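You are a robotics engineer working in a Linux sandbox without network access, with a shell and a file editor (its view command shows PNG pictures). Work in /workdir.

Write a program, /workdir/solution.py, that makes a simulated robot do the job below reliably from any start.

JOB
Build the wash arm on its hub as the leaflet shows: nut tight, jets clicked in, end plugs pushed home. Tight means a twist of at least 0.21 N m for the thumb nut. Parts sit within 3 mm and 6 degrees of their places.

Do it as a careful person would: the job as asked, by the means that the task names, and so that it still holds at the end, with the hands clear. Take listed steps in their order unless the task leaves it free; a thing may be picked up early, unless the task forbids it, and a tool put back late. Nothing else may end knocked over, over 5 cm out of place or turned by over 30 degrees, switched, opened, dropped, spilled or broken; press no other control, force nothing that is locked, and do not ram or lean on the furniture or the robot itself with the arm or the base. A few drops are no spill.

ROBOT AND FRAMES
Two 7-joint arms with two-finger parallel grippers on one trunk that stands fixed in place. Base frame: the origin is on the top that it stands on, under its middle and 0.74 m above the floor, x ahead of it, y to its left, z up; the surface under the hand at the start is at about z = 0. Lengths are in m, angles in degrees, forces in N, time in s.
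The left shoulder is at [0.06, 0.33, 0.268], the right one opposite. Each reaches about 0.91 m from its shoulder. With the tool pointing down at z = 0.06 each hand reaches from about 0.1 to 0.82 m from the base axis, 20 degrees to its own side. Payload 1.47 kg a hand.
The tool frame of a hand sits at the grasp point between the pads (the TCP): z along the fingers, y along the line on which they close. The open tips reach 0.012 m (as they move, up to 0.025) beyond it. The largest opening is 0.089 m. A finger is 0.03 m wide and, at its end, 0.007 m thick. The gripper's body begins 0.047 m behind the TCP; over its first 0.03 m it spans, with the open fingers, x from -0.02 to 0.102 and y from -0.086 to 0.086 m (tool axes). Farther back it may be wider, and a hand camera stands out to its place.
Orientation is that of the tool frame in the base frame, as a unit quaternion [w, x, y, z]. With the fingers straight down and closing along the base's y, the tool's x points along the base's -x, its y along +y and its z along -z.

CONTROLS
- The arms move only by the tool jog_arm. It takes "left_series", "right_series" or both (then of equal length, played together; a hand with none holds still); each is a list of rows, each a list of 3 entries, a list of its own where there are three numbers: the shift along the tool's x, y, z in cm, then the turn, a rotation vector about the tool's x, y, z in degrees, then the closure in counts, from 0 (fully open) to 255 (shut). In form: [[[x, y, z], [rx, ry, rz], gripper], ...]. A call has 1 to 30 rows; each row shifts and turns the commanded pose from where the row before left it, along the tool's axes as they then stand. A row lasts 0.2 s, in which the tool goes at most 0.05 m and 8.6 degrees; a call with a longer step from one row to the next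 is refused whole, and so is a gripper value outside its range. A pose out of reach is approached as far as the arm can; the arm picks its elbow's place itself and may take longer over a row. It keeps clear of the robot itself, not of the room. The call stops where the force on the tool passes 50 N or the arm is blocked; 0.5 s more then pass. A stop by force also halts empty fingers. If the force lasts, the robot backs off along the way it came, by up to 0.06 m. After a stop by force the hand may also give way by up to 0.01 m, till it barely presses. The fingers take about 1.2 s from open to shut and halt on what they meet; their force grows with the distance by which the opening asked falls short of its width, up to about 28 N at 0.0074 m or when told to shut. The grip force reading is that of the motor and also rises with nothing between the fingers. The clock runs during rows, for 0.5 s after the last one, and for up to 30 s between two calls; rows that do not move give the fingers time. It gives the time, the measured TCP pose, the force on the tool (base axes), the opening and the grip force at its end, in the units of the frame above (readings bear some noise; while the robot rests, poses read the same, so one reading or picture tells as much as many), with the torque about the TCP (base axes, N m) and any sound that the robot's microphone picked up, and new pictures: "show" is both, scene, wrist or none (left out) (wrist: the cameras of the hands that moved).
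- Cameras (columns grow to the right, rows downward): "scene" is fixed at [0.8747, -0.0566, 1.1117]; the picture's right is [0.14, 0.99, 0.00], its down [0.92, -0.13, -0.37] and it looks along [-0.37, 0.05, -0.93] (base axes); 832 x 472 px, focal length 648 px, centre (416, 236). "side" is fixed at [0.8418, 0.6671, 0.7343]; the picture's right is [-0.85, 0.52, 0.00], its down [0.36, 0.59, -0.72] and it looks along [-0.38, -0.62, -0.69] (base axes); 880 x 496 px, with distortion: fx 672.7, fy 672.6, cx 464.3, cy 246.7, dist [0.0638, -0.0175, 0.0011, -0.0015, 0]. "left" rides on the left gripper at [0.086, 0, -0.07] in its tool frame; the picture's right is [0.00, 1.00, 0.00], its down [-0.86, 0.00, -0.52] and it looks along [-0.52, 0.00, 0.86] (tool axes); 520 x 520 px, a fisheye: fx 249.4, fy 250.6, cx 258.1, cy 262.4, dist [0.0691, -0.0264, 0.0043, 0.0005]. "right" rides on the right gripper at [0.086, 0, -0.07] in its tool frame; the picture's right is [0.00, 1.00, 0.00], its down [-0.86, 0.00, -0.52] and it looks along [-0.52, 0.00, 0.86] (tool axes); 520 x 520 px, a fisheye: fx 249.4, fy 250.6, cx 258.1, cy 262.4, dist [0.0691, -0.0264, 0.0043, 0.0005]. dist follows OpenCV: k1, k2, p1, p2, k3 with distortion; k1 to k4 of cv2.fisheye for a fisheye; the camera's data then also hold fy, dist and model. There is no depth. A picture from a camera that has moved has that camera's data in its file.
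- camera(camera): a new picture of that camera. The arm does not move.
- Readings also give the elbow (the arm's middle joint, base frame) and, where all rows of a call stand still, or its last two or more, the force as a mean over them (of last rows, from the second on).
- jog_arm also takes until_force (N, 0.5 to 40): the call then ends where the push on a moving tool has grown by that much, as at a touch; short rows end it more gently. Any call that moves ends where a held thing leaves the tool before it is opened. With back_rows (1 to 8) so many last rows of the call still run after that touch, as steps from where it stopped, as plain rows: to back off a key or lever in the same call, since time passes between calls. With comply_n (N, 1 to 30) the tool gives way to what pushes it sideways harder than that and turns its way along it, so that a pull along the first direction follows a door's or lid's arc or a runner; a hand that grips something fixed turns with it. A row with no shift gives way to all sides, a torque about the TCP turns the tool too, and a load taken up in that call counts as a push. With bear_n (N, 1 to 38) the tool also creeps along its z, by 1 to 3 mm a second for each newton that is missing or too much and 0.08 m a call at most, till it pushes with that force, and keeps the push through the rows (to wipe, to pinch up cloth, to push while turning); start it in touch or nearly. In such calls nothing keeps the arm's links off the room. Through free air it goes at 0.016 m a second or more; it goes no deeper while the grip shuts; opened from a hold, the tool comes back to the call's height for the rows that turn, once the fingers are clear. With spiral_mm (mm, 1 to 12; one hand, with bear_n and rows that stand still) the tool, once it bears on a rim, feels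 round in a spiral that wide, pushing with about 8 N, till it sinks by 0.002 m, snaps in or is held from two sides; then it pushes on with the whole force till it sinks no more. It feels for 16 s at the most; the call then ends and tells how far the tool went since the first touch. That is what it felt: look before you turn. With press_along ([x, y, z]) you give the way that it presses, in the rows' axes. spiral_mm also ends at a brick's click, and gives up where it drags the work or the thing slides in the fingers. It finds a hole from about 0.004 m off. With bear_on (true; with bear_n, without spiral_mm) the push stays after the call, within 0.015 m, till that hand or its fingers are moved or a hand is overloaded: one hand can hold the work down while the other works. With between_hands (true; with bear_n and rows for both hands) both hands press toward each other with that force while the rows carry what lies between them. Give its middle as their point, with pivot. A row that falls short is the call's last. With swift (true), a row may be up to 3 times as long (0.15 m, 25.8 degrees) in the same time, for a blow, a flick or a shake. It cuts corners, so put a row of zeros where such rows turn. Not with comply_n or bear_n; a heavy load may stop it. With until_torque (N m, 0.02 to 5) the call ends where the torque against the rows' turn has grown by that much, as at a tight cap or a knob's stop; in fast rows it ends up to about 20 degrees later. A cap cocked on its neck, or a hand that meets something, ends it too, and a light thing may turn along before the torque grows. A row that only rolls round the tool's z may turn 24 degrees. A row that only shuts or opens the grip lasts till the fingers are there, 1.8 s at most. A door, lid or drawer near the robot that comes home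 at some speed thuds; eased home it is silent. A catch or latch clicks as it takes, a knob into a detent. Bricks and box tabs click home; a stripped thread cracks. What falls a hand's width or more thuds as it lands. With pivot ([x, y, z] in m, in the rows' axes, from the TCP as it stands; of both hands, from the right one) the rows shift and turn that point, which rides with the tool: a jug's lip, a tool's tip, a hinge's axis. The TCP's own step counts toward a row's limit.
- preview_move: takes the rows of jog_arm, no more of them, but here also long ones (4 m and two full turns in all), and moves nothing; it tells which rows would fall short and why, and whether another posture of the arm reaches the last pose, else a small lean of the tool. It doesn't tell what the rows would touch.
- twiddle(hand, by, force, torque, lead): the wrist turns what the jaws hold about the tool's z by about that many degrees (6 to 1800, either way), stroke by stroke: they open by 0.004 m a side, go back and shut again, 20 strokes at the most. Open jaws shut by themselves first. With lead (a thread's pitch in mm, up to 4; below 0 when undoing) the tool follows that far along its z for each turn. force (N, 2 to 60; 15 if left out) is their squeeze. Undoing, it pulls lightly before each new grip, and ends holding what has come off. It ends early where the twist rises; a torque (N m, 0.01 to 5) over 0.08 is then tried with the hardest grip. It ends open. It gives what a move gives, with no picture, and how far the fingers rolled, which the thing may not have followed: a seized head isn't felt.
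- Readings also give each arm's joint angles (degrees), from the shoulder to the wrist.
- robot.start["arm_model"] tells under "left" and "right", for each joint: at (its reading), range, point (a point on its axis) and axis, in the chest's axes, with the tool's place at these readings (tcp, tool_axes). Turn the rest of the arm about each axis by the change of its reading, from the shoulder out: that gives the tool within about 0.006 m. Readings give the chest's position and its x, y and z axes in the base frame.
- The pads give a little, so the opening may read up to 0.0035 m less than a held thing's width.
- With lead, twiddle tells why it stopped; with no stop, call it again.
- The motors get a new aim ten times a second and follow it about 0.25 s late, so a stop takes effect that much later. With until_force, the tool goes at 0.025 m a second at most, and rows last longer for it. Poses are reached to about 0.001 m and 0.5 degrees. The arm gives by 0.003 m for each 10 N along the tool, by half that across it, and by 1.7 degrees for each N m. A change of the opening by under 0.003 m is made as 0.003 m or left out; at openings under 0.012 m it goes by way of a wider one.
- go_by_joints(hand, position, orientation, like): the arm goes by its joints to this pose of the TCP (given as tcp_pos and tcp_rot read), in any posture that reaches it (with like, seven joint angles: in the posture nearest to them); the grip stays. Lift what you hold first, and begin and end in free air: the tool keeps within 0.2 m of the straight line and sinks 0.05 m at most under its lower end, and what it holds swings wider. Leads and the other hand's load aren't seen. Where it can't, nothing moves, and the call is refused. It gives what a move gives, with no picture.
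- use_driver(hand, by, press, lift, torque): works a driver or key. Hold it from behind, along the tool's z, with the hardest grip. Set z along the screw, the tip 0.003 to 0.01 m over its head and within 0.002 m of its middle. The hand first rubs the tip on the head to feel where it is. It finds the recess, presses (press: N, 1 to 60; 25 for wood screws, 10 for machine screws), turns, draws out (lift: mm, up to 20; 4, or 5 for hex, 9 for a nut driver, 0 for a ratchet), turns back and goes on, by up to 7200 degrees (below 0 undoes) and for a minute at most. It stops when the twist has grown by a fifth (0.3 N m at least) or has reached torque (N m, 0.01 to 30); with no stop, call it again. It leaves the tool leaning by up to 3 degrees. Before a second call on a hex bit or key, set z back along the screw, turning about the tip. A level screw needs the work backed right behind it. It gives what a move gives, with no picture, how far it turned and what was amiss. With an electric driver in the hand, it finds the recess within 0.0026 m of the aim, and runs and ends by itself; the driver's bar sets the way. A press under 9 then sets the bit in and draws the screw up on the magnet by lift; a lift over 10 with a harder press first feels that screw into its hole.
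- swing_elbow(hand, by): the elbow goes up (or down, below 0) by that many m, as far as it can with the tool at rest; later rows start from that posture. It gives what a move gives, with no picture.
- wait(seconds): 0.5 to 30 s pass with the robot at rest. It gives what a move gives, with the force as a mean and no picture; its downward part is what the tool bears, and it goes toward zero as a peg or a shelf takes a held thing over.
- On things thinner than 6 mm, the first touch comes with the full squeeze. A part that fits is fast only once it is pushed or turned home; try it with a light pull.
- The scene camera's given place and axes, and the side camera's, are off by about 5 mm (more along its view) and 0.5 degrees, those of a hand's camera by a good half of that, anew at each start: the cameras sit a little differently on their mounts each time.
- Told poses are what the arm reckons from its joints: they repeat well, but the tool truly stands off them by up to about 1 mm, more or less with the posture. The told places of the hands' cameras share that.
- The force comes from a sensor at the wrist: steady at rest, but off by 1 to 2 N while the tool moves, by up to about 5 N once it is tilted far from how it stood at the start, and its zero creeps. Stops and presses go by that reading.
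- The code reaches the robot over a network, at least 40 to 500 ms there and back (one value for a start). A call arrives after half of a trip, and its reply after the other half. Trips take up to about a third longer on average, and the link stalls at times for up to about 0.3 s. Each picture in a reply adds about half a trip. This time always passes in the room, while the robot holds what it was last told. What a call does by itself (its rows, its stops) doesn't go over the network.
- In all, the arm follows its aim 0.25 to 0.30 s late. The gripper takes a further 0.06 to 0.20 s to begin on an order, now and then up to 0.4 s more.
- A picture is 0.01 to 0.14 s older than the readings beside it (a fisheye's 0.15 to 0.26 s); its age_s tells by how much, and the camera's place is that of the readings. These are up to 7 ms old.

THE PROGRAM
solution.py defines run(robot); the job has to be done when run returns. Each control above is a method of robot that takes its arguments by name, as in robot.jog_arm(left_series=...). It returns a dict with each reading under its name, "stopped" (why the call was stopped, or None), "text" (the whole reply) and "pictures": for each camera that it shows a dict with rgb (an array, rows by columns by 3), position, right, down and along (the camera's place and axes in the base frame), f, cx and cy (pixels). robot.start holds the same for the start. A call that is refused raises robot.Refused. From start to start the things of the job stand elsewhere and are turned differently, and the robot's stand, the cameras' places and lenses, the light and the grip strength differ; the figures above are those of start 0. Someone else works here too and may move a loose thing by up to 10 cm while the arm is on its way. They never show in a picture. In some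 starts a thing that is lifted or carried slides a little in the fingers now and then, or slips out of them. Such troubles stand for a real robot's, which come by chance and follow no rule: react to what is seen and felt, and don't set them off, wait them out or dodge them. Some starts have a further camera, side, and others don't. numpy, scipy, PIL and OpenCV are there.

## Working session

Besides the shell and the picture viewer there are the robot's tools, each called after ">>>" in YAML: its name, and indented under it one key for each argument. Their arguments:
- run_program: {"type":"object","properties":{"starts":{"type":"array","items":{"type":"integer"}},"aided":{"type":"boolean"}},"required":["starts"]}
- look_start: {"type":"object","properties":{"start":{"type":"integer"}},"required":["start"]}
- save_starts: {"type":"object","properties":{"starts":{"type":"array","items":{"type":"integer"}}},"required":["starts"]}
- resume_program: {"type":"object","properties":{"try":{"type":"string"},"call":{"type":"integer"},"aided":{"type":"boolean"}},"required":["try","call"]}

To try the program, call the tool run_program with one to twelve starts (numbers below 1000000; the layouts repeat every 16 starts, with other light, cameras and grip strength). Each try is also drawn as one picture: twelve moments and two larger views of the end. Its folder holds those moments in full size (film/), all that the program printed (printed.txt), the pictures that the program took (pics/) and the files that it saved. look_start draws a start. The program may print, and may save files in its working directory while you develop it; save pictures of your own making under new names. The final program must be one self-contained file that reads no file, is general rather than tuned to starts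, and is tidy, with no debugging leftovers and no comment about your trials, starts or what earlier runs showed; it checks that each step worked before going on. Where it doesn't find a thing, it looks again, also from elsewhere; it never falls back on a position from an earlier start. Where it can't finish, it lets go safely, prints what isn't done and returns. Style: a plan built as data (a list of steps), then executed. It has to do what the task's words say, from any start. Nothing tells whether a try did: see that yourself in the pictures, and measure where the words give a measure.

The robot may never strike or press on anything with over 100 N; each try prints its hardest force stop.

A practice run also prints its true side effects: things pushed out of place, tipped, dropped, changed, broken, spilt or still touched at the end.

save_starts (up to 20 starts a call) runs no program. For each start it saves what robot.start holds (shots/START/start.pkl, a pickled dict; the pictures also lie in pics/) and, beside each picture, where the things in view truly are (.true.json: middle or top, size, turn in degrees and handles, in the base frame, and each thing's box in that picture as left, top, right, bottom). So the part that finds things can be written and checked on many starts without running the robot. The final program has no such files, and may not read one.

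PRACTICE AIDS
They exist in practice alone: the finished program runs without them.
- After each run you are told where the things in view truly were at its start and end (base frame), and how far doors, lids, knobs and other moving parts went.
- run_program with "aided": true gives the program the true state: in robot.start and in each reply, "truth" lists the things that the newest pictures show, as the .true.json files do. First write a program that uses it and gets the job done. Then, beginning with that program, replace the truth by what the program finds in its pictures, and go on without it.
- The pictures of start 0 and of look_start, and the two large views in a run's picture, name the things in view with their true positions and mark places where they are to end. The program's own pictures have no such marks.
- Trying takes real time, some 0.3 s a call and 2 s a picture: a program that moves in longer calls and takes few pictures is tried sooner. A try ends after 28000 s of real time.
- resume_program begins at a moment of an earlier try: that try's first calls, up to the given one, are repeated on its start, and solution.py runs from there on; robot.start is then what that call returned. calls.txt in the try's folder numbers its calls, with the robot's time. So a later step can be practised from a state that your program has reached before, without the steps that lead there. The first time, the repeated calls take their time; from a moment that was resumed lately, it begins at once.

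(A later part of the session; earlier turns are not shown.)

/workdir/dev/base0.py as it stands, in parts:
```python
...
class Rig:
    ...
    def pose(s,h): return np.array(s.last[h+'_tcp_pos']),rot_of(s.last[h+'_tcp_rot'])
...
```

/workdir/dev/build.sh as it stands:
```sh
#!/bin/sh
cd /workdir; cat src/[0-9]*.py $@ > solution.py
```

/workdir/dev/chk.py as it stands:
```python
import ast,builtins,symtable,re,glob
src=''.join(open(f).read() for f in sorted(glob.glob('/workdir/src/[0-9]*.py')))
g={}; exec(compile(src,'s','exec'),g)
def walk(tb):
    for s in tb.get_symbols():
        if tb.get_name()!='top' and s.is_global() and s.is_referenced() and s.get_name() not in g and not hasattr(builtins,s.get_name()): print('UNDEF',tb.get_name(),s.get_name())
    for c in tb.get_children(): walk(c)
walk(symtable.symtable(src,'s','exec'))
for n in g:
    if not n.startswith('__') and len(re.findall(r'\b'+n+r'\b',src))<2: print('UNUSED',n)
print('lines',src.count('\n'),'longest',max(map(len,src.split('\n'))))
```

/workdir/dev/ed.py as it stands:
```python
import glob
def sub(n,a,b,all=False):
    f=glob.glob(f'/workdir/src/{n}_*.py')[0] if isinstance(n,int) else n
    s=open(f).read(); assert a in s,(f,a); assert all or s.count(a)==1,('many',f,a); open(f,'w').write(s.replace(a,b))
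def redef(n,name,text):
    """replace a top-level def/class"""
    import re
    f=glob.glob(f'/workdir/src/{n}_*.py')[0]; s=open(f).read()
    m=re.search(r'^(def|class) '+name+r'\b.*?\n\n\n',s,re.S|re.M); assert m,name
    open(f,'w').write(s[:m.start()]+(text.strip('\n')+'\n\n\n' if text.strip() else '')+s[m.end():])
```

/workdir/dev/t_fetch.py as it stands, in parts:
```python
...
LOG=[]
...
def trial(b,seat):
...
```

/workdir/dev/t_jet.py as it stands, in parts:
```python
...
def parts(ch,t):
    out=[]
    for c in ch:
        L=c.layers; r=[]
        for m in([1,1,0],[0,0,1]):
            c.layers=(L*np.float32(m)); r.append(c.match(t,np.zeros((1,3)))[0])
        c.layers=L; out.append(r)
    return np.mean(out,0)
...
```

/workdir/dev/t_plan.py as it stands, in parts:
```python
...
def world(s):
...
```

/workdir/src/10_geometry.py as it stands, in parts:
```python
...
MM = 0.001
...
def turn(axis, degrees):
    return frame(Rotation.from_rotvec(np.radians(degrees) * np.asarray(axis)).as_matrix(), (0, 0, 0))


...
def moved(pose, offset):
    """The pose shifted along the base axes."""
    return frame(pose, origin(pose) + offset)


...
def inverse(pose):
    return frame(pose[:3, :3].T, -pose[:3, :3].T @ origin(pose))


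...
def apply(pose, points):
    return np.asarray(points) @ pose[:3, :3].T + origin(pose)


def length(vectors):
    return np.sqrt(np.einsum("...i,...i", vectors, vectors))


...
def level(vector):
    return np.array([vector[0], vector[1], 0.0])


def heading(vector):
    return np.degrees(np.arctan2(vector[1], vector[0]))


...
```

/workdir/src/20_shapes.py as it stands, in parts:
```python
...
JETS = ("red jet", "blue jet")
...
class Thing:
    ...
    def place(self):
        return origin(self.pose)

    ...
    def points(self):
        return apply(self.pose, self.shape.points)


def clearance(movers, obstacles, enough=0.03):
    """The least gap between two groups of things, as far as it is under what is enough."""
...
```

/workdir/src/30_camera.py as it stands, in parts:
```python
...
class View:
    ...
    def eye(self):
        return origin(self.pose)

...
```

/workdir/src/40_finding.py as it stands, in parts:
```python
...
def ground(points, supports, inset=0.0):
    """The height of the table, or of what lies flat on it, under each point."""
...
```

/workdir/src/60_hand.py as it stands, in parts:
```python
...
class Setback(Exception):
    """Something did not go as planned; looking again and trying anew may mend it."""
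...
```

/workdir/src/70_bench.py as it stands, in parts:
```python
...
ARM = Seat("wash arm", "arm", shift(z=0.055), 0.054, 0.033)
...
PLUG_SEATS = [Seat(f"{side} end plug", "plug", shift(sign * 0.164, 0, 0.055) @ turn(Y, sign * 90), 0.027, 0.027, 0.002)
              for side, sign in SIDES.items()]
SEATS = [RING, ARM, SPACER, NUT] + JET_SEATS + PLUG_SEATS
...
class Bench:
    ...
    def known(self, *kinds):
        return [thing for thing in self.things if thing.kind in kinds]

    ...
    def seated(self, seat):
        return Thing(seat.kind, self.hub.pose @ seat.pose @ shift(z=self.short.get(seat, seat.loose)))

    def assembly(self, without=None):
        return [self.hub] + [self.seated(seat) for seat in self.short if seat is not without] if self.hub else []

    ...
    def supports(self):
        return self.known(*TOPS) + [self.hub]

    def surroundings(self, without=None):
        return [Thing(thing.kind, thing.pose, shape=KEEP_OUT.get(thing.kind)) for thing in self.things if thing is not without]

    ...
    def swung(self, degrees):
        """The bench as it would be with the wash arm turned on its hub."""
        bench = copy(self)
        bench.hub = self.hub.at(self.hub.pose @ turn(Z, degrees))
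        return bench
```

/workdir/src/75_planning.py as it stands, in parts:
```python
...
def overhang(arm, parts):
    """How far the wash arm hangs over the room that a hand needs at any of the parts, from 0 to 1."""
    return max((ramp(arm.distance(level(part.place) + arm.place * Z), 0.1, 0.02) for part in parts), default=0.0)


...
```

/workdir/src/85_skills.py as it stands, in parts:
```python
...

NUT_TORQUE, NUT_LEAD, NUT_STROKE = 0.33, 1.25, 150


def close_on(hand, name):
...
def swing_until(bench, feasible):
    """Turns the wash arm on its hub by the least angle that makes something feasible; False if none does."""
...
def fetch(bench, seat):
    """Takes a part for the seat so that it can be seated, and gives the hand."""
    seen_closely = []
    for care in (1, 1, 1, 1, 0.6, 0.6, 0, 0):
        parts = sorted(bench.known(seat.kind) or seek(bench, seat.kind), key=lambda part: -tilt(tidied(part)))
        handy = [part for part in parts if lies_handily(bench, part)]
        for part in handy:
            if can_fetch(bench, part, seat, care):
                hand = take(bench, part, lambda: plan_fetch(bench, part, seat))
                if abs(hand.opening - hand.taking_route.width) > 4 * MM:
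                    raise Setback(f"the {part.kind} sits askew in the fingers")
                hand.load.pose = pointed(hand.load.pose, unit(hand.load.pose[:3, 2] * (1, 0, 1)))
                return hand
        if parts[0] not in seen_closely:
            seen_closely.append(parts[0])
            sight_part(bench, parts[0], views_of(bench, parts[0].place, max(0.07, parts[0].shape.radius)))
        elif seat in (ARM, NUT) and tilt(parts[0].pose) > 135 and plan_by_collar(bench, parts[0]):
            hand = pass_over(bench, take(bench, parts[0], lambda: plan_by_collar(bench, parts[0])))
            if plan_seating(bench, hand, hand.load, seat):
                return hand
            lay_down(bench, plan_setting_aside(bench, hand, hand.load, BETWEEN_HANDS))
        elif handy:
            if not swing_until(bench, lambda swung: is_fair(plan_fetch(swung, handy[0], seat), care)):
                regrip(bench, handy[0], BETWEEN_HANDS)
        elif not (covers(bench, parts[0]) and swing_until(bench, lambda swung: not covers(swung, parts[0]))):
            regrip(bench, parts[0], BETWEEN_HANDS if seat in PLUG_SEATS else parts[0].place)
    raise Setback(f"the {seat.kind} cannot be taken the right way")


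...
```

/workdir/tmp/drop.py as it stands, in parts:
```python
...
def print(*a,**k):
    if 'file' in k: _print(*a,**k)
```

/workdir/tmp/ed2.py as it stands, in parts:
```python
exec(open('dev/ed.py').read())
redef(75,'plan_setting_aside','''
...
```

View /workdir/tmp/v.png

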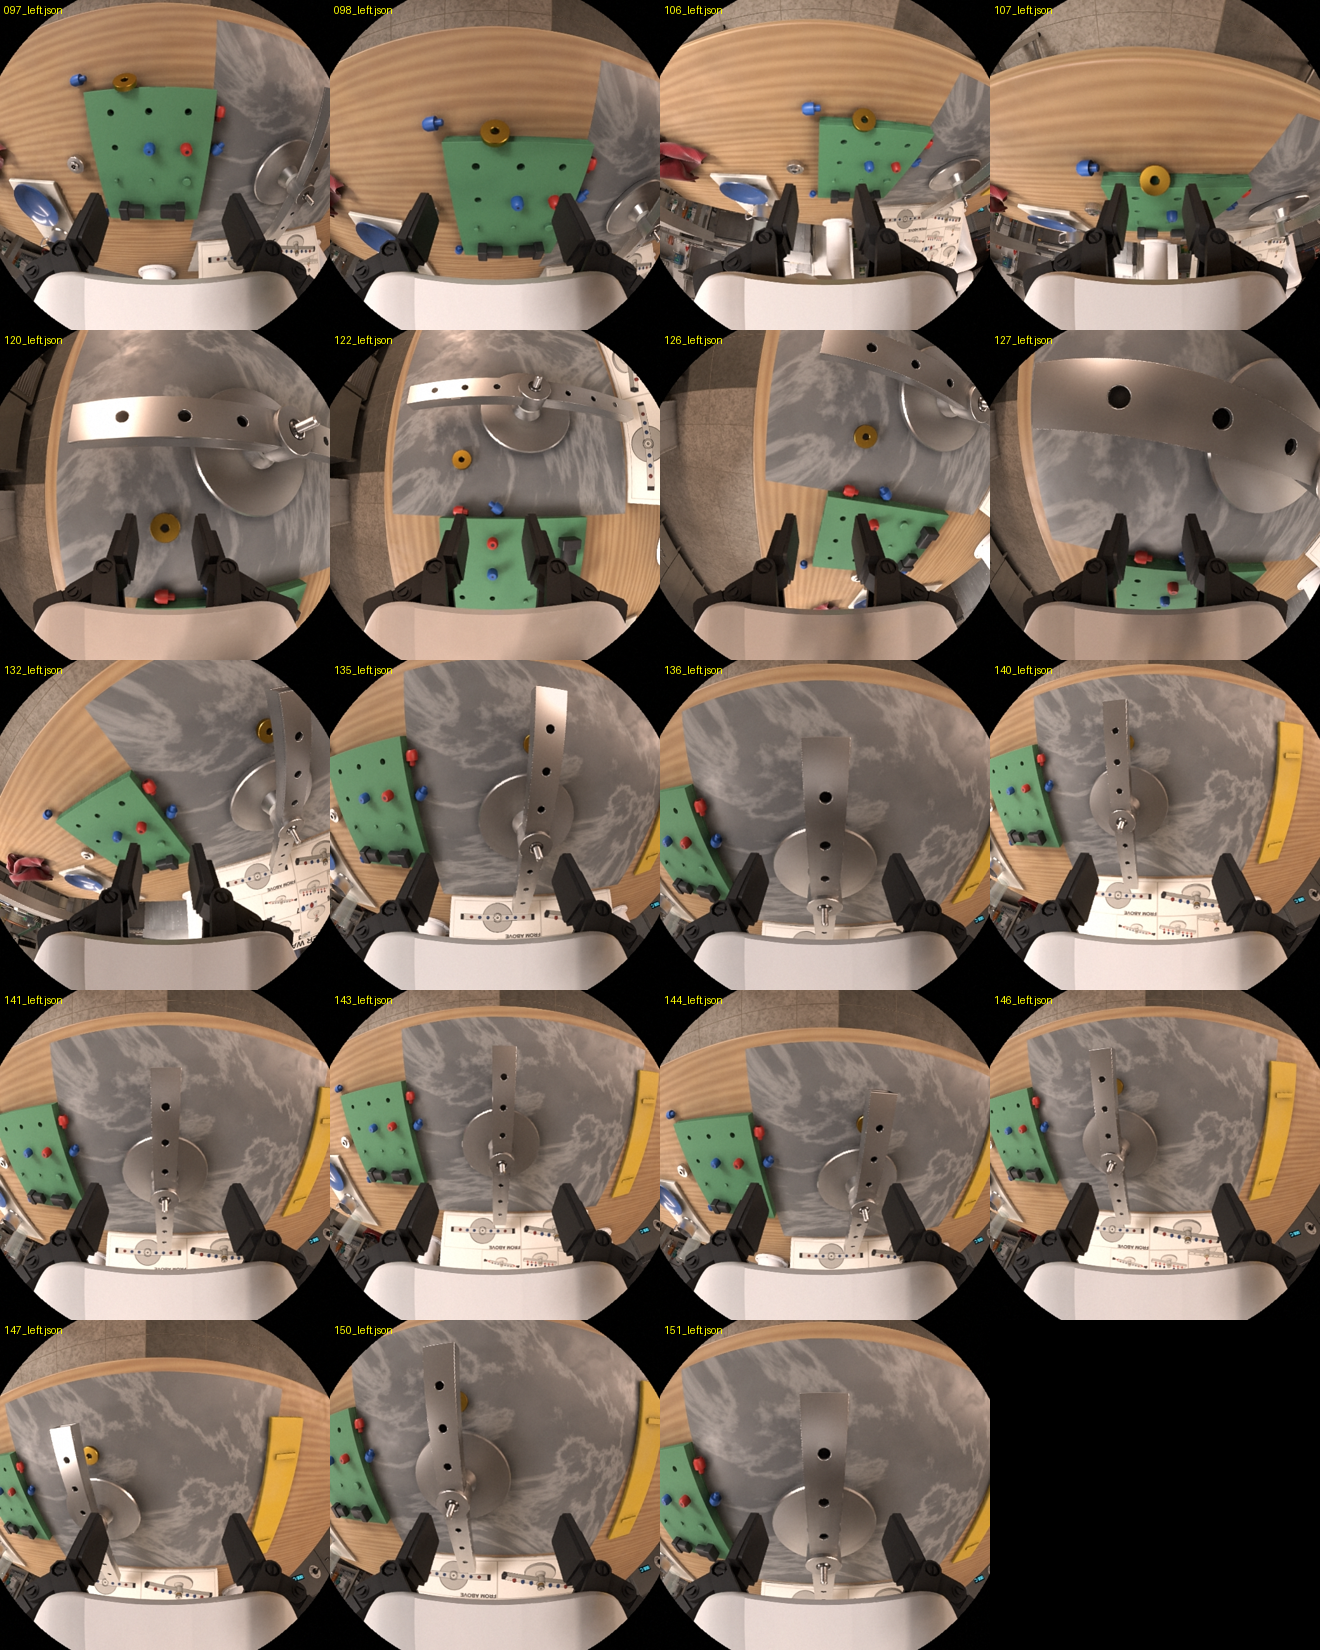

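```bash
cd /workdir; cat src/75_planning.py
```

```text
# ---------------------------------------------------------------- planning grips and ways

LEAST_GAP = 0.8 * MM
BODY_GAP = 8 * MM
CARRY_HEIGHT = 0.115
LONGEST_DROP = 0.012
FAIR_COST = 6.0
BETWEEN_HANDS = 0.45 * X
NUT_WIDTH, COLLAR_WIDTH, TUBE_WIDTH, BOSS_WIDTH = 0.032, 0.018, 0.030, 0.042
TOPPLING_LEAN = 55

# The band along a part's axis that the pads may take and half its thickness across (mm), and the
# angles between the fingers and that axis with which the part can be seated.
GRIPS = {
    "ring": (-4.5, 4.5, 11, (0,)),
    "spacer": (-4, 4, 11, (0,)),
    "nut": (-2.5, 8.5, 11, (0, 30, 60, 90)),
    "arm": (-8, 16, 11, (0,)),
    "plug": (7, 21, 10.5, (-90, 90, -60, 60)),
    **dict.fromkeys(JETS, (-3, 6, 8, (0, 90, 84))),
}
ANY_LEAN = (0, 90, -90, 30, -30, 60, -60, 120, -120, 150, -150, 180)


@dataclass(eq=False)
class Route:
    """How a hand gets to a tool pose: by its joints to a lookout, then to a hover pose, then straight in."""
    tool: np.ndarray
    back: np.ndarray
    width: float
    opening: float
    load: Thing
    room: float
    cost: float
    hand: Hand = None
    lookout: np.ndarray = None
    posture: np.ndarray = None
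    end_posture: np.ndarray = None

    @property
    def hover(self):
        return moved(self.tool, self.back)

    def resembles(self, other):
        return other is not None and self.hand is other.hand and all(apart(self.hover, other.hover) < (0.025, 17))


def cheapest(routes):
    return min(filter(None, routes), key=lambda route: route.cost, default=None)


def is_fair(route, care=1.0):
    return bool(route and route.cost * care < FAIR_COST)


def rise_needed(tool, opening, load):
    """How far a hand must rise to travel over the things on the table."""
    return CARRY_HEIGHT - min(thing.points()[:, 2].min() for thing in gripper(tool, opening) + carried(tool, load))


def free_way(obstacles, tool, back, width, load=None):
    """The straight way in to a tool pose, with the fingers as wide as there is room for; else None."""
    def gap(share, opening):
        return clearance(gripper(moved(tool, share * back), opening)[:1], obstacles, 4 * MM)

    if tool[2, 2] > 0.05 or gap(0, width) < LEAST_GAP or clearance(gripper(tool, width)[1:], obstacles, 0.01) < BODY_GAP:
        return None
    ways = []
    for play in (7 * MM, 4 * MM, 2 * MM) if width else (0,):
        opening = width + 2 * play
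        room = min(gap(share, opening) for share in (0.1, 0.4, 1)) if gap(0, opening) > LEAST_GAP else 0
        if room > LEAST_GAP:
            least = min(room, play or room)
            ways.append(Route(tool, back, width, opening, load, least, 0.4 * (4 - least / MM)))
        if room > 3 * MM:
            break
    return cheapest(ways)


def link_gap(balls, obstacles):
    return np.min([obstacle.distance(balls).min(-1) for obstacle in obstacles], axis=0) - LINK_RADIUS


def shoulder_gaps(bench, linkage, postures):
    """The gaps to the leaflet of the shoulder as it turns to each posture, and of the upper arm over it."""
    leaflet = [TABLE] + bench.known("leaflet")
    beside = [link_gap(linkage.shoulder_balls(PARKED + share * (postures - PARKED))[:, :1], leaflet) for share in (0.4, 0.7, 1)]
    return np.min(beside, axis=0), link_gap(linkage.shoulder_balls(postures)[:, 1:], leaflet) - 0.012


def follow(bench, way, obstacles, roll):
    """The way with the best lookout and postures for its hand, which also has to roll at its end; else None."""
    hand, linkage = way.hand, way.hand.linkage

    def trails_along(trails, start, end, jump=0.5):
        for pose in between(start, end, 0.05, 25):
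            if len(trails):
                postures, reached = linkage.solve(pose, trails[:, -1])
                reached &= np.abs(postures - trails[:, -1])[:, :6].max(1) < jump
                trails = np.concatenate([trails, postures[:, None]], 1)[reached]
        return trails

    rolled = way.tool @ turn(Z, roll)
    trails = linkage.postures(rolled)[:, None]
    trails = trails_along(trails_along(trails, rolled, way.tool, 0.2), way.tool, way.hover)
    rise = max(0.05, rise_needed(way.hover, way.opening, way.load))
    routes = []
    for side, back in ((1, 1), (-1, 1), (0, 0.4)):
        lookout = moved(way.hover, level(way.tool[:3, :3] @ (-0.05 * back, 0.05 * side, -rise * back)) + rise * Z)
        whole = trails_along(trails, way.hover, lookout)
        if not len(whole) or clearance(gripper(lookout, way.opening) + carried(lookout, way.load), obstacles) < 0.015:
            continue
        postures = whole.reshape(-1, 7)
        gaps = link_gap(linkage.balls(postures), obstacles)
        beside, over = shoulder_gaps(bench, linkage, postures)
        costs = linkage.strain(postures) + ramp(gaps, 0.03, 0) + 8 * ramp(beside, 0.008, -0.03) + 5 * ramp(over, 0.015, -0.005)
        costs[(gaps < 0.005) | (over < -0.008) | (beside < -0.03)] = np.inf
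        costs = costs.reshape(len(whole), -1).max(1) + 0.25 * np.abs(whole[:, -1] - hand.posture).max(1) + (side == 0)
        if costs.min() < np.inf:
            trail = whole[costs.argmin()]
            routes.append(replace(way, cost=way.cost + costs.min(), lookout=lookout, posture=trail[-1], end_posture=trail[0]))
    return cheapest(routes)


def reach(bench, hand, ways, beside=None, roll=0.0):
    """The best route for a hand along one of the ways; it keeps to the route that it is on, if it can."""
    other = bench.other(hand)
    posture = beside.end_posture if beside else other.posture if other.route else PARKED
    obstacles, ways, route = bench.obstacles(), [replace(way, hand=hand) for way in ways if way], None
    roomy, bare = (bench.robot_parts(other, posture, link) for link in ("link with berth", "link"))
    for way in ways:
        way.cost += bench.failures(way) - 2 * way.resembles(hand.route)
    for way in sorted(ways, key=lambda way: way.cost):
        robot_parts = bare if way.resembles(hand.route) else roomy
        if (not route or way.cost + 0.4 < route.cost) and clearance(gripper(way.tool, way.opening), robot_parts) > 0.02:
            route = cheapest([route, follow(bench, way, obstacles + robot_parts, roll)])
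    return route


def alike(kind, pose, step=20):
    """The poses in which a part of this kind looks the same."""
    return [pose @ turn(Z, spin) for spin in range(0, 360, 180 if kind in ("plug", "arm") else step)]


def tidied(part):
    """The part's pose without the small errors of a fit; for a round part with its y axis level."""
    pose = part.pose @ turn(X, 180) if part.kind in ("ring", "spacer") and tilt(part.pose) > 90 else part.pose
    if part.kind == "arm":
        roll = wrap(heading(pose[2, 2:0:-1]), 90)
        return pose @ turn(X, -roll * (abs(roll) > 10))
    lean = wrap(tilt(pose), 90)
    square = flat(part.place, heading(pose[:3, 2]) * (6 < tilt(pose) < 174)) @ turn(Y, tilt(pose) - lean * (abs(lean) <= 6))
    spin = heading((inverse(square) @ pose)[:3, 0]) * (part.kind == "plug")
    return square @ turn(Z, spin - wrap(spin, 90) * (abs(wrap(spin, 90)) < 6))


def holds(kind, leans):
    """Poses of the finger tips in a part's own frame, the surest grips first."""
    low, high, thickness, _ = GRIPS[kind]
    band = np.linspace(low - high, high - low, 9) / 2
    for lean in leans:
        sine, cosine = np.sin(np.radians(lean)), np.cos(np.radians(lean))
        deepest = (band[-1] - 1.4) * abs(cosine) + (thickness - 1.4) * abs(sine)
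        options = []
        for aside, bite in product((0, -5, 5, -9, 9, -11.3), deepest * np.array((1, 0.6, 0.3) if lean else (1,))):
            cover = ramp(np.minimum(15 - np.abs(aside + band * sine), bite + band * cosine), -1, 3).mean()
            tips = downward((low + high) / 2 * MM * Z, 0, lean) @ shift(-aside * MM, 0, bite * MM)
            options += [(cover + 0.01 * (bite - abs(aside)), tips)] * int(cover > 0.6)
        yield from (tips for _, tips in sorted(options, key=lambda option: -option[0]))


def grip_way(obstacles, part, tips):
    """The way to take a part between the fingers, with their tips at the given pose."""
    across = apply(inverse(tips), part.points())[:, 1]
    width = np.ptp(across)
    tool = tips @ shift(0, across.min() + width / 2, -tip_reach(width))
    return free_way(obstacles, tool, -0.035 * tool[:3, 2], width)


def square_grips(bench, part, tip_poses, quarter=0):
    """For each way of holding the part squarely, the free ways to take it so."""
    obstacles, part = bench.obstacles(part), part.at(tidied(part))
    for tips in tip_poses:
        poses = [pose for pose in alike(part.kind, part.pose @ turn(Z, quarter)) if abs(pose[2, 1]) < 0.6]
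        ways = filter(None, (grip_way(obstacles, part, pose @ tips) for pose in poses))
        yield [replace(way, cost=way.cost + 4 * abs(way.tool[2, 1])) for way in ways]


def rough_grips(bench, part):
    """The free ways to pinch a part from above, however it lies: good enough to move it clear."""
    obstacles, part = bench.obstacles(part), part.at(tidied(part))
    depth = max(part.place[2] - 6 * MM, ground(part.place, bench.supports()) + 1.5 * MM)
    bed, yaws, asides = flat(level(part.place) + depth * Z), range(0, 360, 15), (6, 10, 13)
    if part.kind == "arm":
        bed, yaws, asides = min((part.pose @ turn(X, roll) for roll in range(0, 360, 90)), key=tilt), (0, 180), (10, 40, 60)
    for aside in (0, *(sign * aside for aside in asides for sign in (1, -1))):
        ways = filter(None, (grip_way(obstacles, part, bed @ downward(np.zeros(3), yaw) @ shift(aside * MM)) for yaw in yaws))
        yield [replace(way, cost=way.cost + (way.width - 0.016) / 0.01 + abs(aside) // 20) for way in ways]


def plan_transfer(bench, part, grips, onward):
    """The route to take a part in the first roomy grip for which onward(hand, load) finds a route too."""
    routes = []
    for ways in filter(None, grips):
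        for hand in sorted(bench.hands, key=lambda hand: not hand.route):
            further = onward(hand, part.at(inverse(ways[0].tool) @ tidied(part)))
            route = further and reach(bench, hand, ways)
            if route and route.resembles(hand.route):
                return route
            if route:
                routes.append(replace(route, cost=route.cost + further.cost + 0.1 * len(routes)))
        if len(routes) > 4 or routes and cheapest(routes).room > 3 * MM:
            break
    return cheapest(routes)


def overhang(arm, parts):
    """How far the wash arm hangs over the room that a hand needs at any of the parts, from 0 to 1."""
    return max((ramp(arm.distance(level(part.place) + arm.place * Z), 0.1, 0.02) for part in parts), default=0.0)


def seat_poses(bench, seat):
    """The poses in which a part may rest in its seat; the wash arm may point anywhere."""
    return alike("hub" if seat is ARM else seat.kind, bench.seated(seat).pose, 15 if seat.kind in JETS else 20)


def plan_seating(bench, hand, load, seat, short=0.0):
    """The route that brings a held part to its seat, or to so far short of it."""
    obstacles, ways = bench.obstacles(), []
    for pose in seat_poses(bench, seat):
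        tool = pose @ shift(z=short) @ inverse(load.pose)
        if clearance([load.at(pose)], [thing for thing in bench.surroundings() if thing.kind in KEEP_OUT]) > 5 * MM:
            way = free_way(obstacles, tool, (seat.free - seat.loose - short + 0.012) * pose[:3, 2], load_width(load), load)
            hindrance = seat is ARM and overhang(load.at(pose), bench.known(*SMALL_PARTS))
            ways.append(way and replace(way, cost=way.cost + 2 * hindrance))
    route = reach(bench, hand, ways)
    if route and seat in PLUG_SEATS and not (bench.other(hand).route or plan_steadying(bench, seat, route)):
        return None
    return route


def load_width(load):
    return np.ptp(load.points()[:, 1])


def seating_holds(kind):
    """The holds that leave a part free to go into its seat."""
    low, _, _, leans = GRIPS[kind]
    corners = [FINGER_HALF_WIDTH * X, -FINGER_HALF_WIDTH * X]
    return [tips for tips in holds(kind, leans) if apply(tips, corners)[:, 2].min() > (low - 8 * (kind == "nut")) * MM]


def lies_handily(bench, part):
    """Whether a hand can well take a part in a hold that suits its seat, wherever that is."""
    if sum(length(origin(route.tool) - part.place) < 0.04 for route in bench.failed_routes) > 1 and part.kind != "arm":
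        return False
    return any(reach(bench, hand, [way for way in ways if way.room > 2 * LEAST_GAP])
               for ways in square_grips(bench, part, seating_holds(part.kind)) for hand in bench.hands)


def plan_fetch(bench, part, seat):
    """The route to take a part so that the same hand can seat it."""
    return plan_transfer(bench, part, square_grips(bench, part, seating_holds(part.kind)),
                         lambda hand, load: plan_seating(bench.without(part), hand, load, seat))


def can_fetch(bench, part, seat, care):
    """Whether a part can be taken and seated; with care up to 1, also at a fair cost and with the wash arm a little astray."""
    route = plan_fetch(bench, part, seat)
    if not is_fair(route, care):
        return False
    load = part.at(inverse(route.tool) @ tidied(part))
    return all(plan_seating(bench.without(part).swung(degrees * care), route.hand, load, seat) for degrees in (-5, 5))


def free_spots(bench, near):
    """The roomiest places in easy reach on the table between the large things, the nearer the better."""
    outline = np.vstack([thing.points() for thing in bench.known("board", "rest", "tray") + [bench.hub]])
    hull = cv2.convexHull(outline[:, :2].astype(np.float32))
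    places = np.array([place for place in level(near) + grid(0.44, 0.02) if cv2.pointPolygonTest(hull, place[:2], True) > 0.04])
    things, berths = bench.things + bench.assembly(), {"leaflet": 0.08, "tray": 0.04}
    room = np.min([thing.distance(places + height * Z) - berths.get(thing.kind, 0)
                   for thing in things for height in (0.005, 0.055)], axis=0)
    stretch = np.min([length(places - level(hand.linkage.shoulder)) for hand in bench.hands], axis=0)
    merit = np.minimum(room, 0.07) - 0.1 * length(places - level(near)) - 0.5 * np.maximum(np.abs(stretch - 0.47) - 0.1, 0)
    for route in bench.failed_routes:
        merit -= 0.02 * (length(places - level(origin(route.tool))) < 0.06)
    for _ in range(5):
        spot = places[merit.argmax()]
        merit[length(places - spot) < 0.08] = -np.inf
        yield spot


def plan_laying(bench, hand, load, near):
    """The route to lay a held part on a free spot, at its handy tilt and with room to take it again."""
    obstacles, lean, spin = bench.obstacles(), handy_tilt(load), heading(load.pose[1, :3]) - 90
    for spot in free_spots(bench, near):
        ways = []
        for yaw, half in product(range(0, 360, 30), (0, 180) if lean % 180 else (0,)):
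            part = load.at(flat(spot, yaw) @ turn(Y, lean) @ turn(Z, half - spin))
            part = part.at(moved(part.pose, -part.points()[:, 2].min() * Z))
            tool = part.pose @ inverse(load.pose)
            drop = max(MM, 2 * MM - gripper(tool, load_width(load))[0].points()[:, 2].min())
            if drop < LONGEST_DROP and clearance([part], obstacles[1:]) > 0.01:
                way = free_way(obstacles, moved(tool, drop * Z), 0.03 * Z, load_width(load), load)
                room = clearance(gripper(downward(spot + 0.026 * Z, yaw) @ shift(0.012), 0.03), obstacles[1:])
                ways.append(way and replace(way, cost=way.cost + 3 * ramp(room, 0.03, 0.01)))
        route = reach(bench, hand, ways)
        if route:
            return route
    return None


def handy_tilt(load):
    """The tilt at which to lay a held part down so that it is easier to seat."""
    if load.kind == "plug":
        return 180 if abs(load.pose[1, 0]) > 0.7 else 90
    return 90 if load.kind in JETS else 0


def plan_regrip(bench, part, near):
    """The route to take a part so that it can be laid down more handily."""
    quarters = (0, 90) if part.kind == "plug" else (0,)
    grips = (ways for quarter in quarters for ways in square_grips(bench, part, holds(part.kind, ANY_LEAN), quarter))
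    return plan_transfer(bench, part, grips, lambda hand, load: plan_laying(bench, hand, load, near))


def plan_meeting(bench, hand, load, width):
    """The route for a hand to point at the other one, high in front of the trunk."""
    side = np.sign(hand.linkage.shoulder[1])
    tool = downward(BETWEEN_HANDS + (0, 0.048 * side, 0.3), -90 * side, 90)
    return reach(bench, hand, [free_way(bench.obstacles(), tool, -0.03 * tool[:3, 2], width, load)])


def plan_by_collar(bench, part):
    """The route to take an upturned nut or wash arm by its lower end, which leaves the top free for the other hand."""
    ways = next(square_grips(bench, part, [shift(z=-4.2 * MM)]))
    if part.kind == "nut":
        ways = [replace(way, opening=COLLAR_WIDTH + 9 * MM) for way in ways]
    return plan_transfer(bench, part, [ways], lambda hand, load: plan_meeting(bench, hand, load, load_width(load)))


def plan_setting_aside(bench, hand, load, near):
    """The route to set a held part on a free spot just as it is held, with the fingers down.

    A wash arm that is held on its side is leant so far that it settles with its holes up.
    """
    width, obstacles = load_width(load), bench.obstacles()
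    leant = downward(np.zeros(3), 0) @ turn(X, -TOPPLING_LEAN * round(load.pose[1, 2]) * (load.kind == "arm"))
    fingers, part = (-thing.points()[:, 2].min() for thing in gripper(leant, width)[:1] + carried(leant, load))
    height = max(part, fingers + MM + 4 * MM * abs(leant[2, 1])) + MM
    for spot in free_spots(bench, near):
        tools = [flat(spot + height * Z, yaw) @ leant for yaw in range(0, 360, 15)]
        route = reach(bench, hand, [free_way(obstacles, tool, -0.035 * tool[:3, 2], width, load) for tool in tools
                                    if clearance(carried(tool, load), obstacles[1:]) > 5 * MM])
        if route:
            return route
    return None


def plan_pinch(bench, part, near):
    """The route to take a part anyhow so that it can be set aside."""
    cleared = bench.without(part) if part.kind == "arm" else bench
    return plan_transfer(bench, part, rough_grips(bench, part), lambda hand, load: plan_setting_aside(cleared, hand, load, near))


def plan_from_above(bench, tips, width, without=None, roll=0.0):
    """The route for either hand to a place for its finger tips, with the fingers down."""
    step, back = (180, 0.06) if without is ARM else (30, 0.025)
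    tools = [downward(tips + tip_reach(width) * Z, heading(bench.hub.pose[:3, 0]) + yaw) for yaw in range(0, 360, step)]
    ways = [free_way(bench.obstacles(without), tool, back * Z, width) for tool in tools]
    return cheapest(reach(bench, hand, ways, roll=roll) for hand in bench.hands)


def swings_freely(bench, degrees):
    sweep = [bench.swung(angle).seated(seat) for angle in np.linspace(0, degrees, 24)[1:] for seat in [ARM] + PLUG_SEATS
             if seat in bench.short]
    return clearance(sweep, bench.known("leaflet") + [thing for thing in bench.surroundings() if thing.kind == "tray"]) > 5 * MM


def plan_swing(bench, degrees):
    """The route to take the wash arm by its boss and turn it."""
    return plan_from_above(bench, bench.seated(ARM).place - 6 * MM * Z, BOSS_WIDTH, ARM, -degrees)


def plan_steadying(bench, seat, beside):
    """The route to take the wash arm by its sides, beside the hand that brings a plug to this seat."""
    inward, obstacles, ways = -bench.seated(seat).pose[:3, 2], bench.obstacles(ARM), []
    for distance, yaw, lean in product((0.11, 0.06, 0.15), (0, 180), (0, 20, -20, 40, 60)):
        tips = downward(bench.seated(ARM).place + distance * inward, heading(inward) + yaw, lean) @ shift(z=9 * MM)
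        way = free_way(obstacles, tips @ shift(z=-tip_reach(TUBE_WIDTH)), 0.045 * Z, TUBE_WIDTH)
        ways.append(way and replace(way, cost=abs(lean) / 40 + 5 * abs(distance - 0.11)))
    return reach(bench, bench.other(beside.hand), ways, beside)


def plan_end_push(bench, hand, seat, beside=None):
    """The route to set the shut fingers against the plug in a seat."""
    pose = bench.seated(seat).pose
    outward, face = pose[:3, 2], apply(pose, 20.5 * MM * Z)
    obstacles, ways = bench.obstacles(), []
    for side, slant in product((1, -1), (0, 20, 35, 50, 60, 70)):
        corner = downward(face + 2 * MM * outward - 8 * MM * (slant == 0) * Z, heading(-side * outward), side * slant)
        way = free_way(obstacles, corner @ shift(-side * FINGER_HALF_WIDTH, 0, -tip_reach(0)), 0.025 * outward, 0)
        ways.append(way and replace(way, cost=slant / 40))
    return reach(bench, hand, ways, beside)


def plan_both_pushes(bench):
    """The route for one hand against the first plug, such that the other hand gets to the second."""
    routes = [plan_end_push(bench, hand, PLUG_SEATS[0]) for hand in bench.hands]
    pairs = [(route, plan_end_push(bench, bench.other(route.hand), PLUG_SEATS[1], route)) for route in routes if route]
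    return cheapest(replace(route, cost=route.cost + other.cost) for route, other in pairs if other)


def plan_joint_path(bench, hand, goal):
    """Postures that lead a hand to the goal posture clear of everything, leaning back where it has to."""
    obstacles = bench.obstacles() + bench.robot_parts(bench.other(hand), bench.other(hand).posture)

    def gap(posture):
        tool = hand.linkage.forward(posture[None])[0][0]
        return min(clearance(gripper(tool, hand.opening) + carried(tool, hand.load), obstacles, 0.015),
                   link_gap(hand.linkage.balls(posture[None]), obstacles)[0] + 0.005)

    def brushing(legs):
        over = shoulder_gaps(bench, hand.linkage, np.vstack([samples(*leg) for leg in legs]))[1]
        return round(max(5 * MM - over.min(), 0) / (4 * MM))

    def samples(first, last):
        return np.linspace(first, last, int(np.degrees(np.abs((last - first) * (1, 1, 1, 1, 0.6, 0.6, 0.3)).max()) / 2.5) + 2)

    def waypoints(first, last):
        """So many that the tool neither strays far from a straight line nor tips a load much between two."""
        tools = hand.linkage.forward(samples(first, last))[0]
        twists = np.array([twist_between(*pair) for pair in zip(tools, tools[1:])])
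        moves = max(length(twists[:, :3]).sum() / 0.45, np.degrees(length(twists[:, 3:5]).sum()) / 50 * bool(hand.load))
        return np.linspace(first, last, int(moves) + 2)[1:]

    start = hand.posture
    needed = min(gap(start), gap(goal)) - 4 * MM
    lifts = [np.radians(degrees) * np.array([0, -1, 0, -0.5, 0, 1.5, 0]) for degrees in (6, 12, 24)]
    detours = [[]] + [vias for lift in lifts for vias in ([(start + goal) / 2 + lift], [start + lift, goal + lift])] + [[PARKED]]
    detours += [[start + lifts[1], PARKED, goal + lifts[1]], [np.r_[goal[0], start[1:]] + lifts[1]], [np.r_[start[0], goal[1:]] + lifts[1]]]
    paths = [[start, *(np.clip(via, hand.linkage.lower, hand.linkage.upper) for via in vias), goal] for vias in detours]
    for legs in sorted((list(zip(corners, corners[1:])) for corners in paths), key=brushing):
        if all(gap(posture) > needed for leg in legs for posture in samples(*leg)[1:]):
            return [posture for leg in legs for posture in waypoints(*leg)]
    raise Refusal(f"the {hand.side} hand has no free way")
```

```bash
cd /workdir; python3 - <<'E'
exec(open('dev/ed.py').read())
redef(85,'covers','''
def uncover(bench, part, most):
    """Swings the wash arm away from a part if it overhangs it by more than so much, and more than it has to; gives whether it did."""
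    def covers(swung, limit):
        along, across, _ = np.abs(apply(inverse(swung.hub.pose), part.place))
        return overhang(swung.seated(ARM), [part]) > limit and across < 2 * along

    return covers(bench, most) and swing_until(bench, lambda swung: not covers(swung, SLIGHT_OVERHANG))
''')
sub(85,'''            seen_closely.append(parts[0])
''','''            seen_closely.append(parts[0])
            uncover(bench, parts[0], HIDING_OVERHANG)
''')
sub(85,"elif not (covers(bench, parts[0]) and swing_until(bench, lambda swung: not covers(swung, parts[0]))):","elif not uncover(bench, parts[0], SLIGHT_OVERHANG):")
sub(85,"NUT_TORQUE, NUT_LEAD, NUT_STROKE = 0.33, 1.25, 150\n","NUT_TORQUE, NUT_LEAD, NUT_STROKE = 0.33, 1.25, 150\nSLIGHT_OVERHANG, HIDING_OVERHANG = 0.25, 0.9\n")
E
python3 dev/chk.py; sh dev/build.sh; cat dev/t_fetch.py; grep -n "def ramp" -A4 src/*.py
```

```text
lines 2413 longest 144
"""the real fetch() with planning-only skills; one small part lies anywhere.  t_fetch.py SEED SECS LAYOUTS SEATS [far]"""
src=open('/workdir/dev/t_plan.py').read().split("def travel")[0]; exec(src)
np.set_printoptions(precision=0,suppress=True)
LOG=[]
def take(b,p,plan):
    r=plan()
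    if not r: raise Setback('no hand')
    h=r.hand; h.taking_route=r; h.readings[h.side+'_grip_width']=r.width; b.things.remove(p); h.load=p.at(inverse(r.tool)@tidied(p)); LOG.append(D(r)); return h
def lay_down(b,r):
    if not r: raise Setback('no lay')
    h=r.hand; p=carried(r.tool,h.load)[0]; h.load=None
    p.pose=flat(p.place) if p.kind in('ring','spacer') else pointed(p.pose,unit(level(p.pose[:3,2]))) if p.kind=='plug' and tilt(p.pose)<150 else p.pose
    p.pose=moved(p.pose,settled(p,np.zeros((1,3)),[])[0]); b.things.append(p); LOG.append(f'>{p.place[:2]/MM}t{tilt(p.pose):.0f}')
def swing(b,d):
    if not plan_swing(b,d): raise Setback('no swing')
    b.hub=b.swung(d).hub; LOG.append(f'SW{d}')
def sight_part(*a): pass
def views_of(*a): return []
class Done(Exception): pass
def pass_over(*a): raise Done()
def trial(b,seat):
    LOG.clear()
    for _ in range(2):
        try: fetch(b,seat); return True
        except Done: return True
        except Setback as e:
            LOG.append(f'[{e}]')
            if any(h.load for h in b.hands): return False
    return False
if __name__=='__main__':
  rng=np.random.default_rng(int(sys.argv[1])); T0=time.time(); n=0; far=float(sys.argv[5]) if len(sys.argv)>5 else .1
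  while time.time()-T0<float(sys.argv[2]):
    s=rng.choice(eval(sys.argv[3])); b=world(s); seat=SEATS[rng.choice(eval(sys.argv[4]))]
    for e in SEATS[:SEATS.index(seat)]:
        k=b.known(e.kind)
        if k: b.things.remove(k[rng.integers(len(k))])
        b.short[e]=.018*(e in PLUG_SEATS)
    if not b.known(seat.kind): continue
    b.hub=b.swung(rng.uniform(0,360)).hub
    if len(sys.argv)>6:
        b.hub.pose=moved(b.hub.pose,rng.uniform(.05,.1)*toward(rng.uniform(0,360)))
        if clearance([b.hub],b.things)<.002: continue
    if ARM in b.short and clearance(b.assembly(),[t for t in b.surroundings() if t.kind in('leaflet','tray')])<.005: continue
    p=b.known(seat.kind)[0]
    q=p.at(turn(Z,rng.uniform(-90,90))@frame(tidied(p),np.zeros(3)))
    if p.kind in JETS+('plug',): q=p.at(turn(Z,rng.uniform(0,360))@turn(Y,90))
    elif tilt(q.pose)<70 or p.kind!='nut': q=p.at(np.eye(4))
    at=level(p.place)+rng.uniform(.04,far)*toward(rng.uniform(0,360))
    q=q.at(moved(q.pose,at+(ground(at,b.supports())+.0012-q.points()[:,2].min())*Z))
    if clearance([q],[t for t in b.things if t is not p]+b.assembly(),.2)<.001 or at[0]<.2: continue
    p.pose=moved(q.pose,-.0012*Z); n+=1; t1=time.time()
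    msg=f'{s} {seat.name[:12]} {p.place/MM} h{heading(p.pose[:3,2]):.0f} hub{b.hub.place[:2]/MM}y{heading(b.hub.pose[:3,0]):.0f}:'
    state=pickle.dumps((s,seat.name,(b.hub.kind,b.hub.pose),[(t.kind,t.pose) for t in b.things]))
    ok=trial(b,seat)
    if not ok or len(LOG)>6: open(f'/workdir/tmp/moved_{sys.argv[1]}_{n}.pkl','wb').write(state)
    print(n,'ok  ' if ok else 'FAIL',msg,*LOG,f'{time.time()-t1:.0f}s',flush=True)
src/30_camera.py:39:def ramp(value, start, end):
src/30_camera.py-40-    return np.clip((value - start) / (end - start), 0, 1)
src/30_camera.py-41-
src/30_camera.py-42-
src/30_camera.py-43-def sample(image, pixels):
```

```bash
cd /workdir; export OMP_NUM_THREADS=1 OPENBLAS_NUM_THREADS=1; cat > dev/t_under.py <<'E'
"""real fetch() with planning-only skills; the part lies under the tube.  t_under.py SEED SECS"""
__name__='x'; exec(open('/workdir/dev/t_fetch.py').read())
def sight_part(b,p,v):
    along,across,_=np.abs(apply(inverse(b.hub.pose),p.place))
    if across<.03 and along<.19: raise Setback('hidden')
    LOG.append('look')
rng=np.random.default_rng(int(sys.argv[1])); T0=time.time(); n=0
while time.time()-T0<float(sys.argv[2]):
    s=rng.integers(16); b=world(s); seat=SEATS[rng.choice([2,2,3,4,6,8,9,10,11])]
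    for e in SEATS[:SEATS.index(seat)]:
        k=b.known(e.kind)
        if k: b.things.remove(k[rng.integers(len(k))])
        b.short[e]=.018*(e in PLUG_SEATS)
    if not b.known(seat.kind): continue
    for p in b.known(seat.kind)[1:]: b.things.remove(p)
    b.hub=b.swung(rng.uniform(0,360)).hub
    if clearance(b.assembly(),[t for t in b.surroundings() if t.kind in('leaflet','tray')])<.005: continue
    p=b.known(seat.kind)[0]
    q=p.at(turn(Z,rng.uniform(0,360))@turn(Y,90)) if p.kind in JETS+('plug',) else p.at(np.eye(4))
    at=level(apply(b.hub.pose,(rng.uniform(.09,.19),rng.uniform(-.025,.025),0)))
    if length(at-level(b.known('board')[0].place))>.25: continue
    q=q.at(moved(q.pose,at+(ground(at,b.supports())+.0012-q.points()[:,2].min())*Z))
    if clearance([q],[t for t in b.things if t is not p]+b.assembly(),.2)<.001 or at[0]<.25: continue
    p.pose=moved(q.pose,-.0012*Z); n+=1; t1=time.time()
    msg=f'{s} {seat.name[:12]} {p.place/MM} hub{b.hub.place[:2]/MM}y{heading(b.hub.pose[:3,0]):.0f}:'
    ok=trial(b,seat)
    print(n,'ok  ' if ok else 'FAIL',msg,*[x if x[0] in 'S[>l' and not x.startswith('lef') else 'T' for x in LOG],f'{time.time()-t1:.0f}s',flush=True)
E
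(python3 dev/t_under.py 1 200 > tmp/u1.txt 2>&1 & python3 dev/t_under.py 2 200 > tmp/u2.txt 2>&1; wait); cat tmp/u1.txt tmp/u2.txt | grep -c "ok  "; cat tmp/u1.txt tmp/u2.txt | grep -v "ok  "; head -25 tmp/u1.txt
```

```text
32
1 ok   7 middle jet o [540. 166.   8.] hub[462.  73.]y52: SW60.0 look l3.6 6s
2 ok   7 first end pl [544. 147.  10.] hub[462.  73.]y48: SW70.0 look l1.6 6s
3 ok   11 outer jet on [ 541. -424.    8.] hub[ 433. -567.]y54: SW-50.0 look T 2s
4 ok   1 outer jet on [522.  30.   8.] hub[515. -67.]y76: SW-70.0 look l1.1 >[462.  70.]t90 l2.9 12s
5 ok   12 middle jet o [393.  51.   8.] hub[432. -50.]y114: SW-80.0 look T 5s
6 ok   10 first end pl [ 466. -381.   10.] hub[ 484. -496.]y92: SW-60.0 look SW-90.0 T 22s
7 ok   3 brass spacer [ 533. -412.    3.] hub[ 442. -502.]y46: SW-60.0 look T >[ 473. -372.]t0 T 30s
8 ok   7 thumb nut [405. 158.   8.] hub[462.  73.]y132: SW70.0 look T 11s
9 ok   7 inner jet on [382. 200.   8.] hub[462.  73.]y113: SW-50.0 look SW-50.0 T 17s
10 ok   12 outer jet on [451.  90.   8.] hub[432. -50.]y77: SW60.0 look l4.3 2s
11 ok   8 thumb nut [356.  28.   8.] hub[493. -96.]y142: T 9s
12 ok   1 outer jet on [512. 119.   8.] hub[515. -67.]y90: SW-50.0 look l1.7 >[452.  79.]t90 l2.7 17s
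13 ok   7 brass spacer [326. 156.   3.] hub[462.  73.]y155: SW50.0 look T >[406. 196.]t0 T 32s
14 ok   0 middle jet o [375.  73.   8.] hub[425. -94.]y114: SW40.0 look l2.4 2s
15 ok   15 brass spacer [ 297. -422.    3.] hub[ 403. -489.]y139: SW-60.0 look T >[ 497. -402.]t0 T 21s
16 ok   7 inner jet on [604. 131.   8.] hub[462.  73.]y30: SW50.0 look SW-20.0 SW-10.0 l5.2 23s
```

```bash
cd /workdir; sh dev/build.sh; cp solution.py snap/solution_046_plain.py; mkdir -p snap/046; cp src/*.py snap/046/
```

```text
(no output)
```

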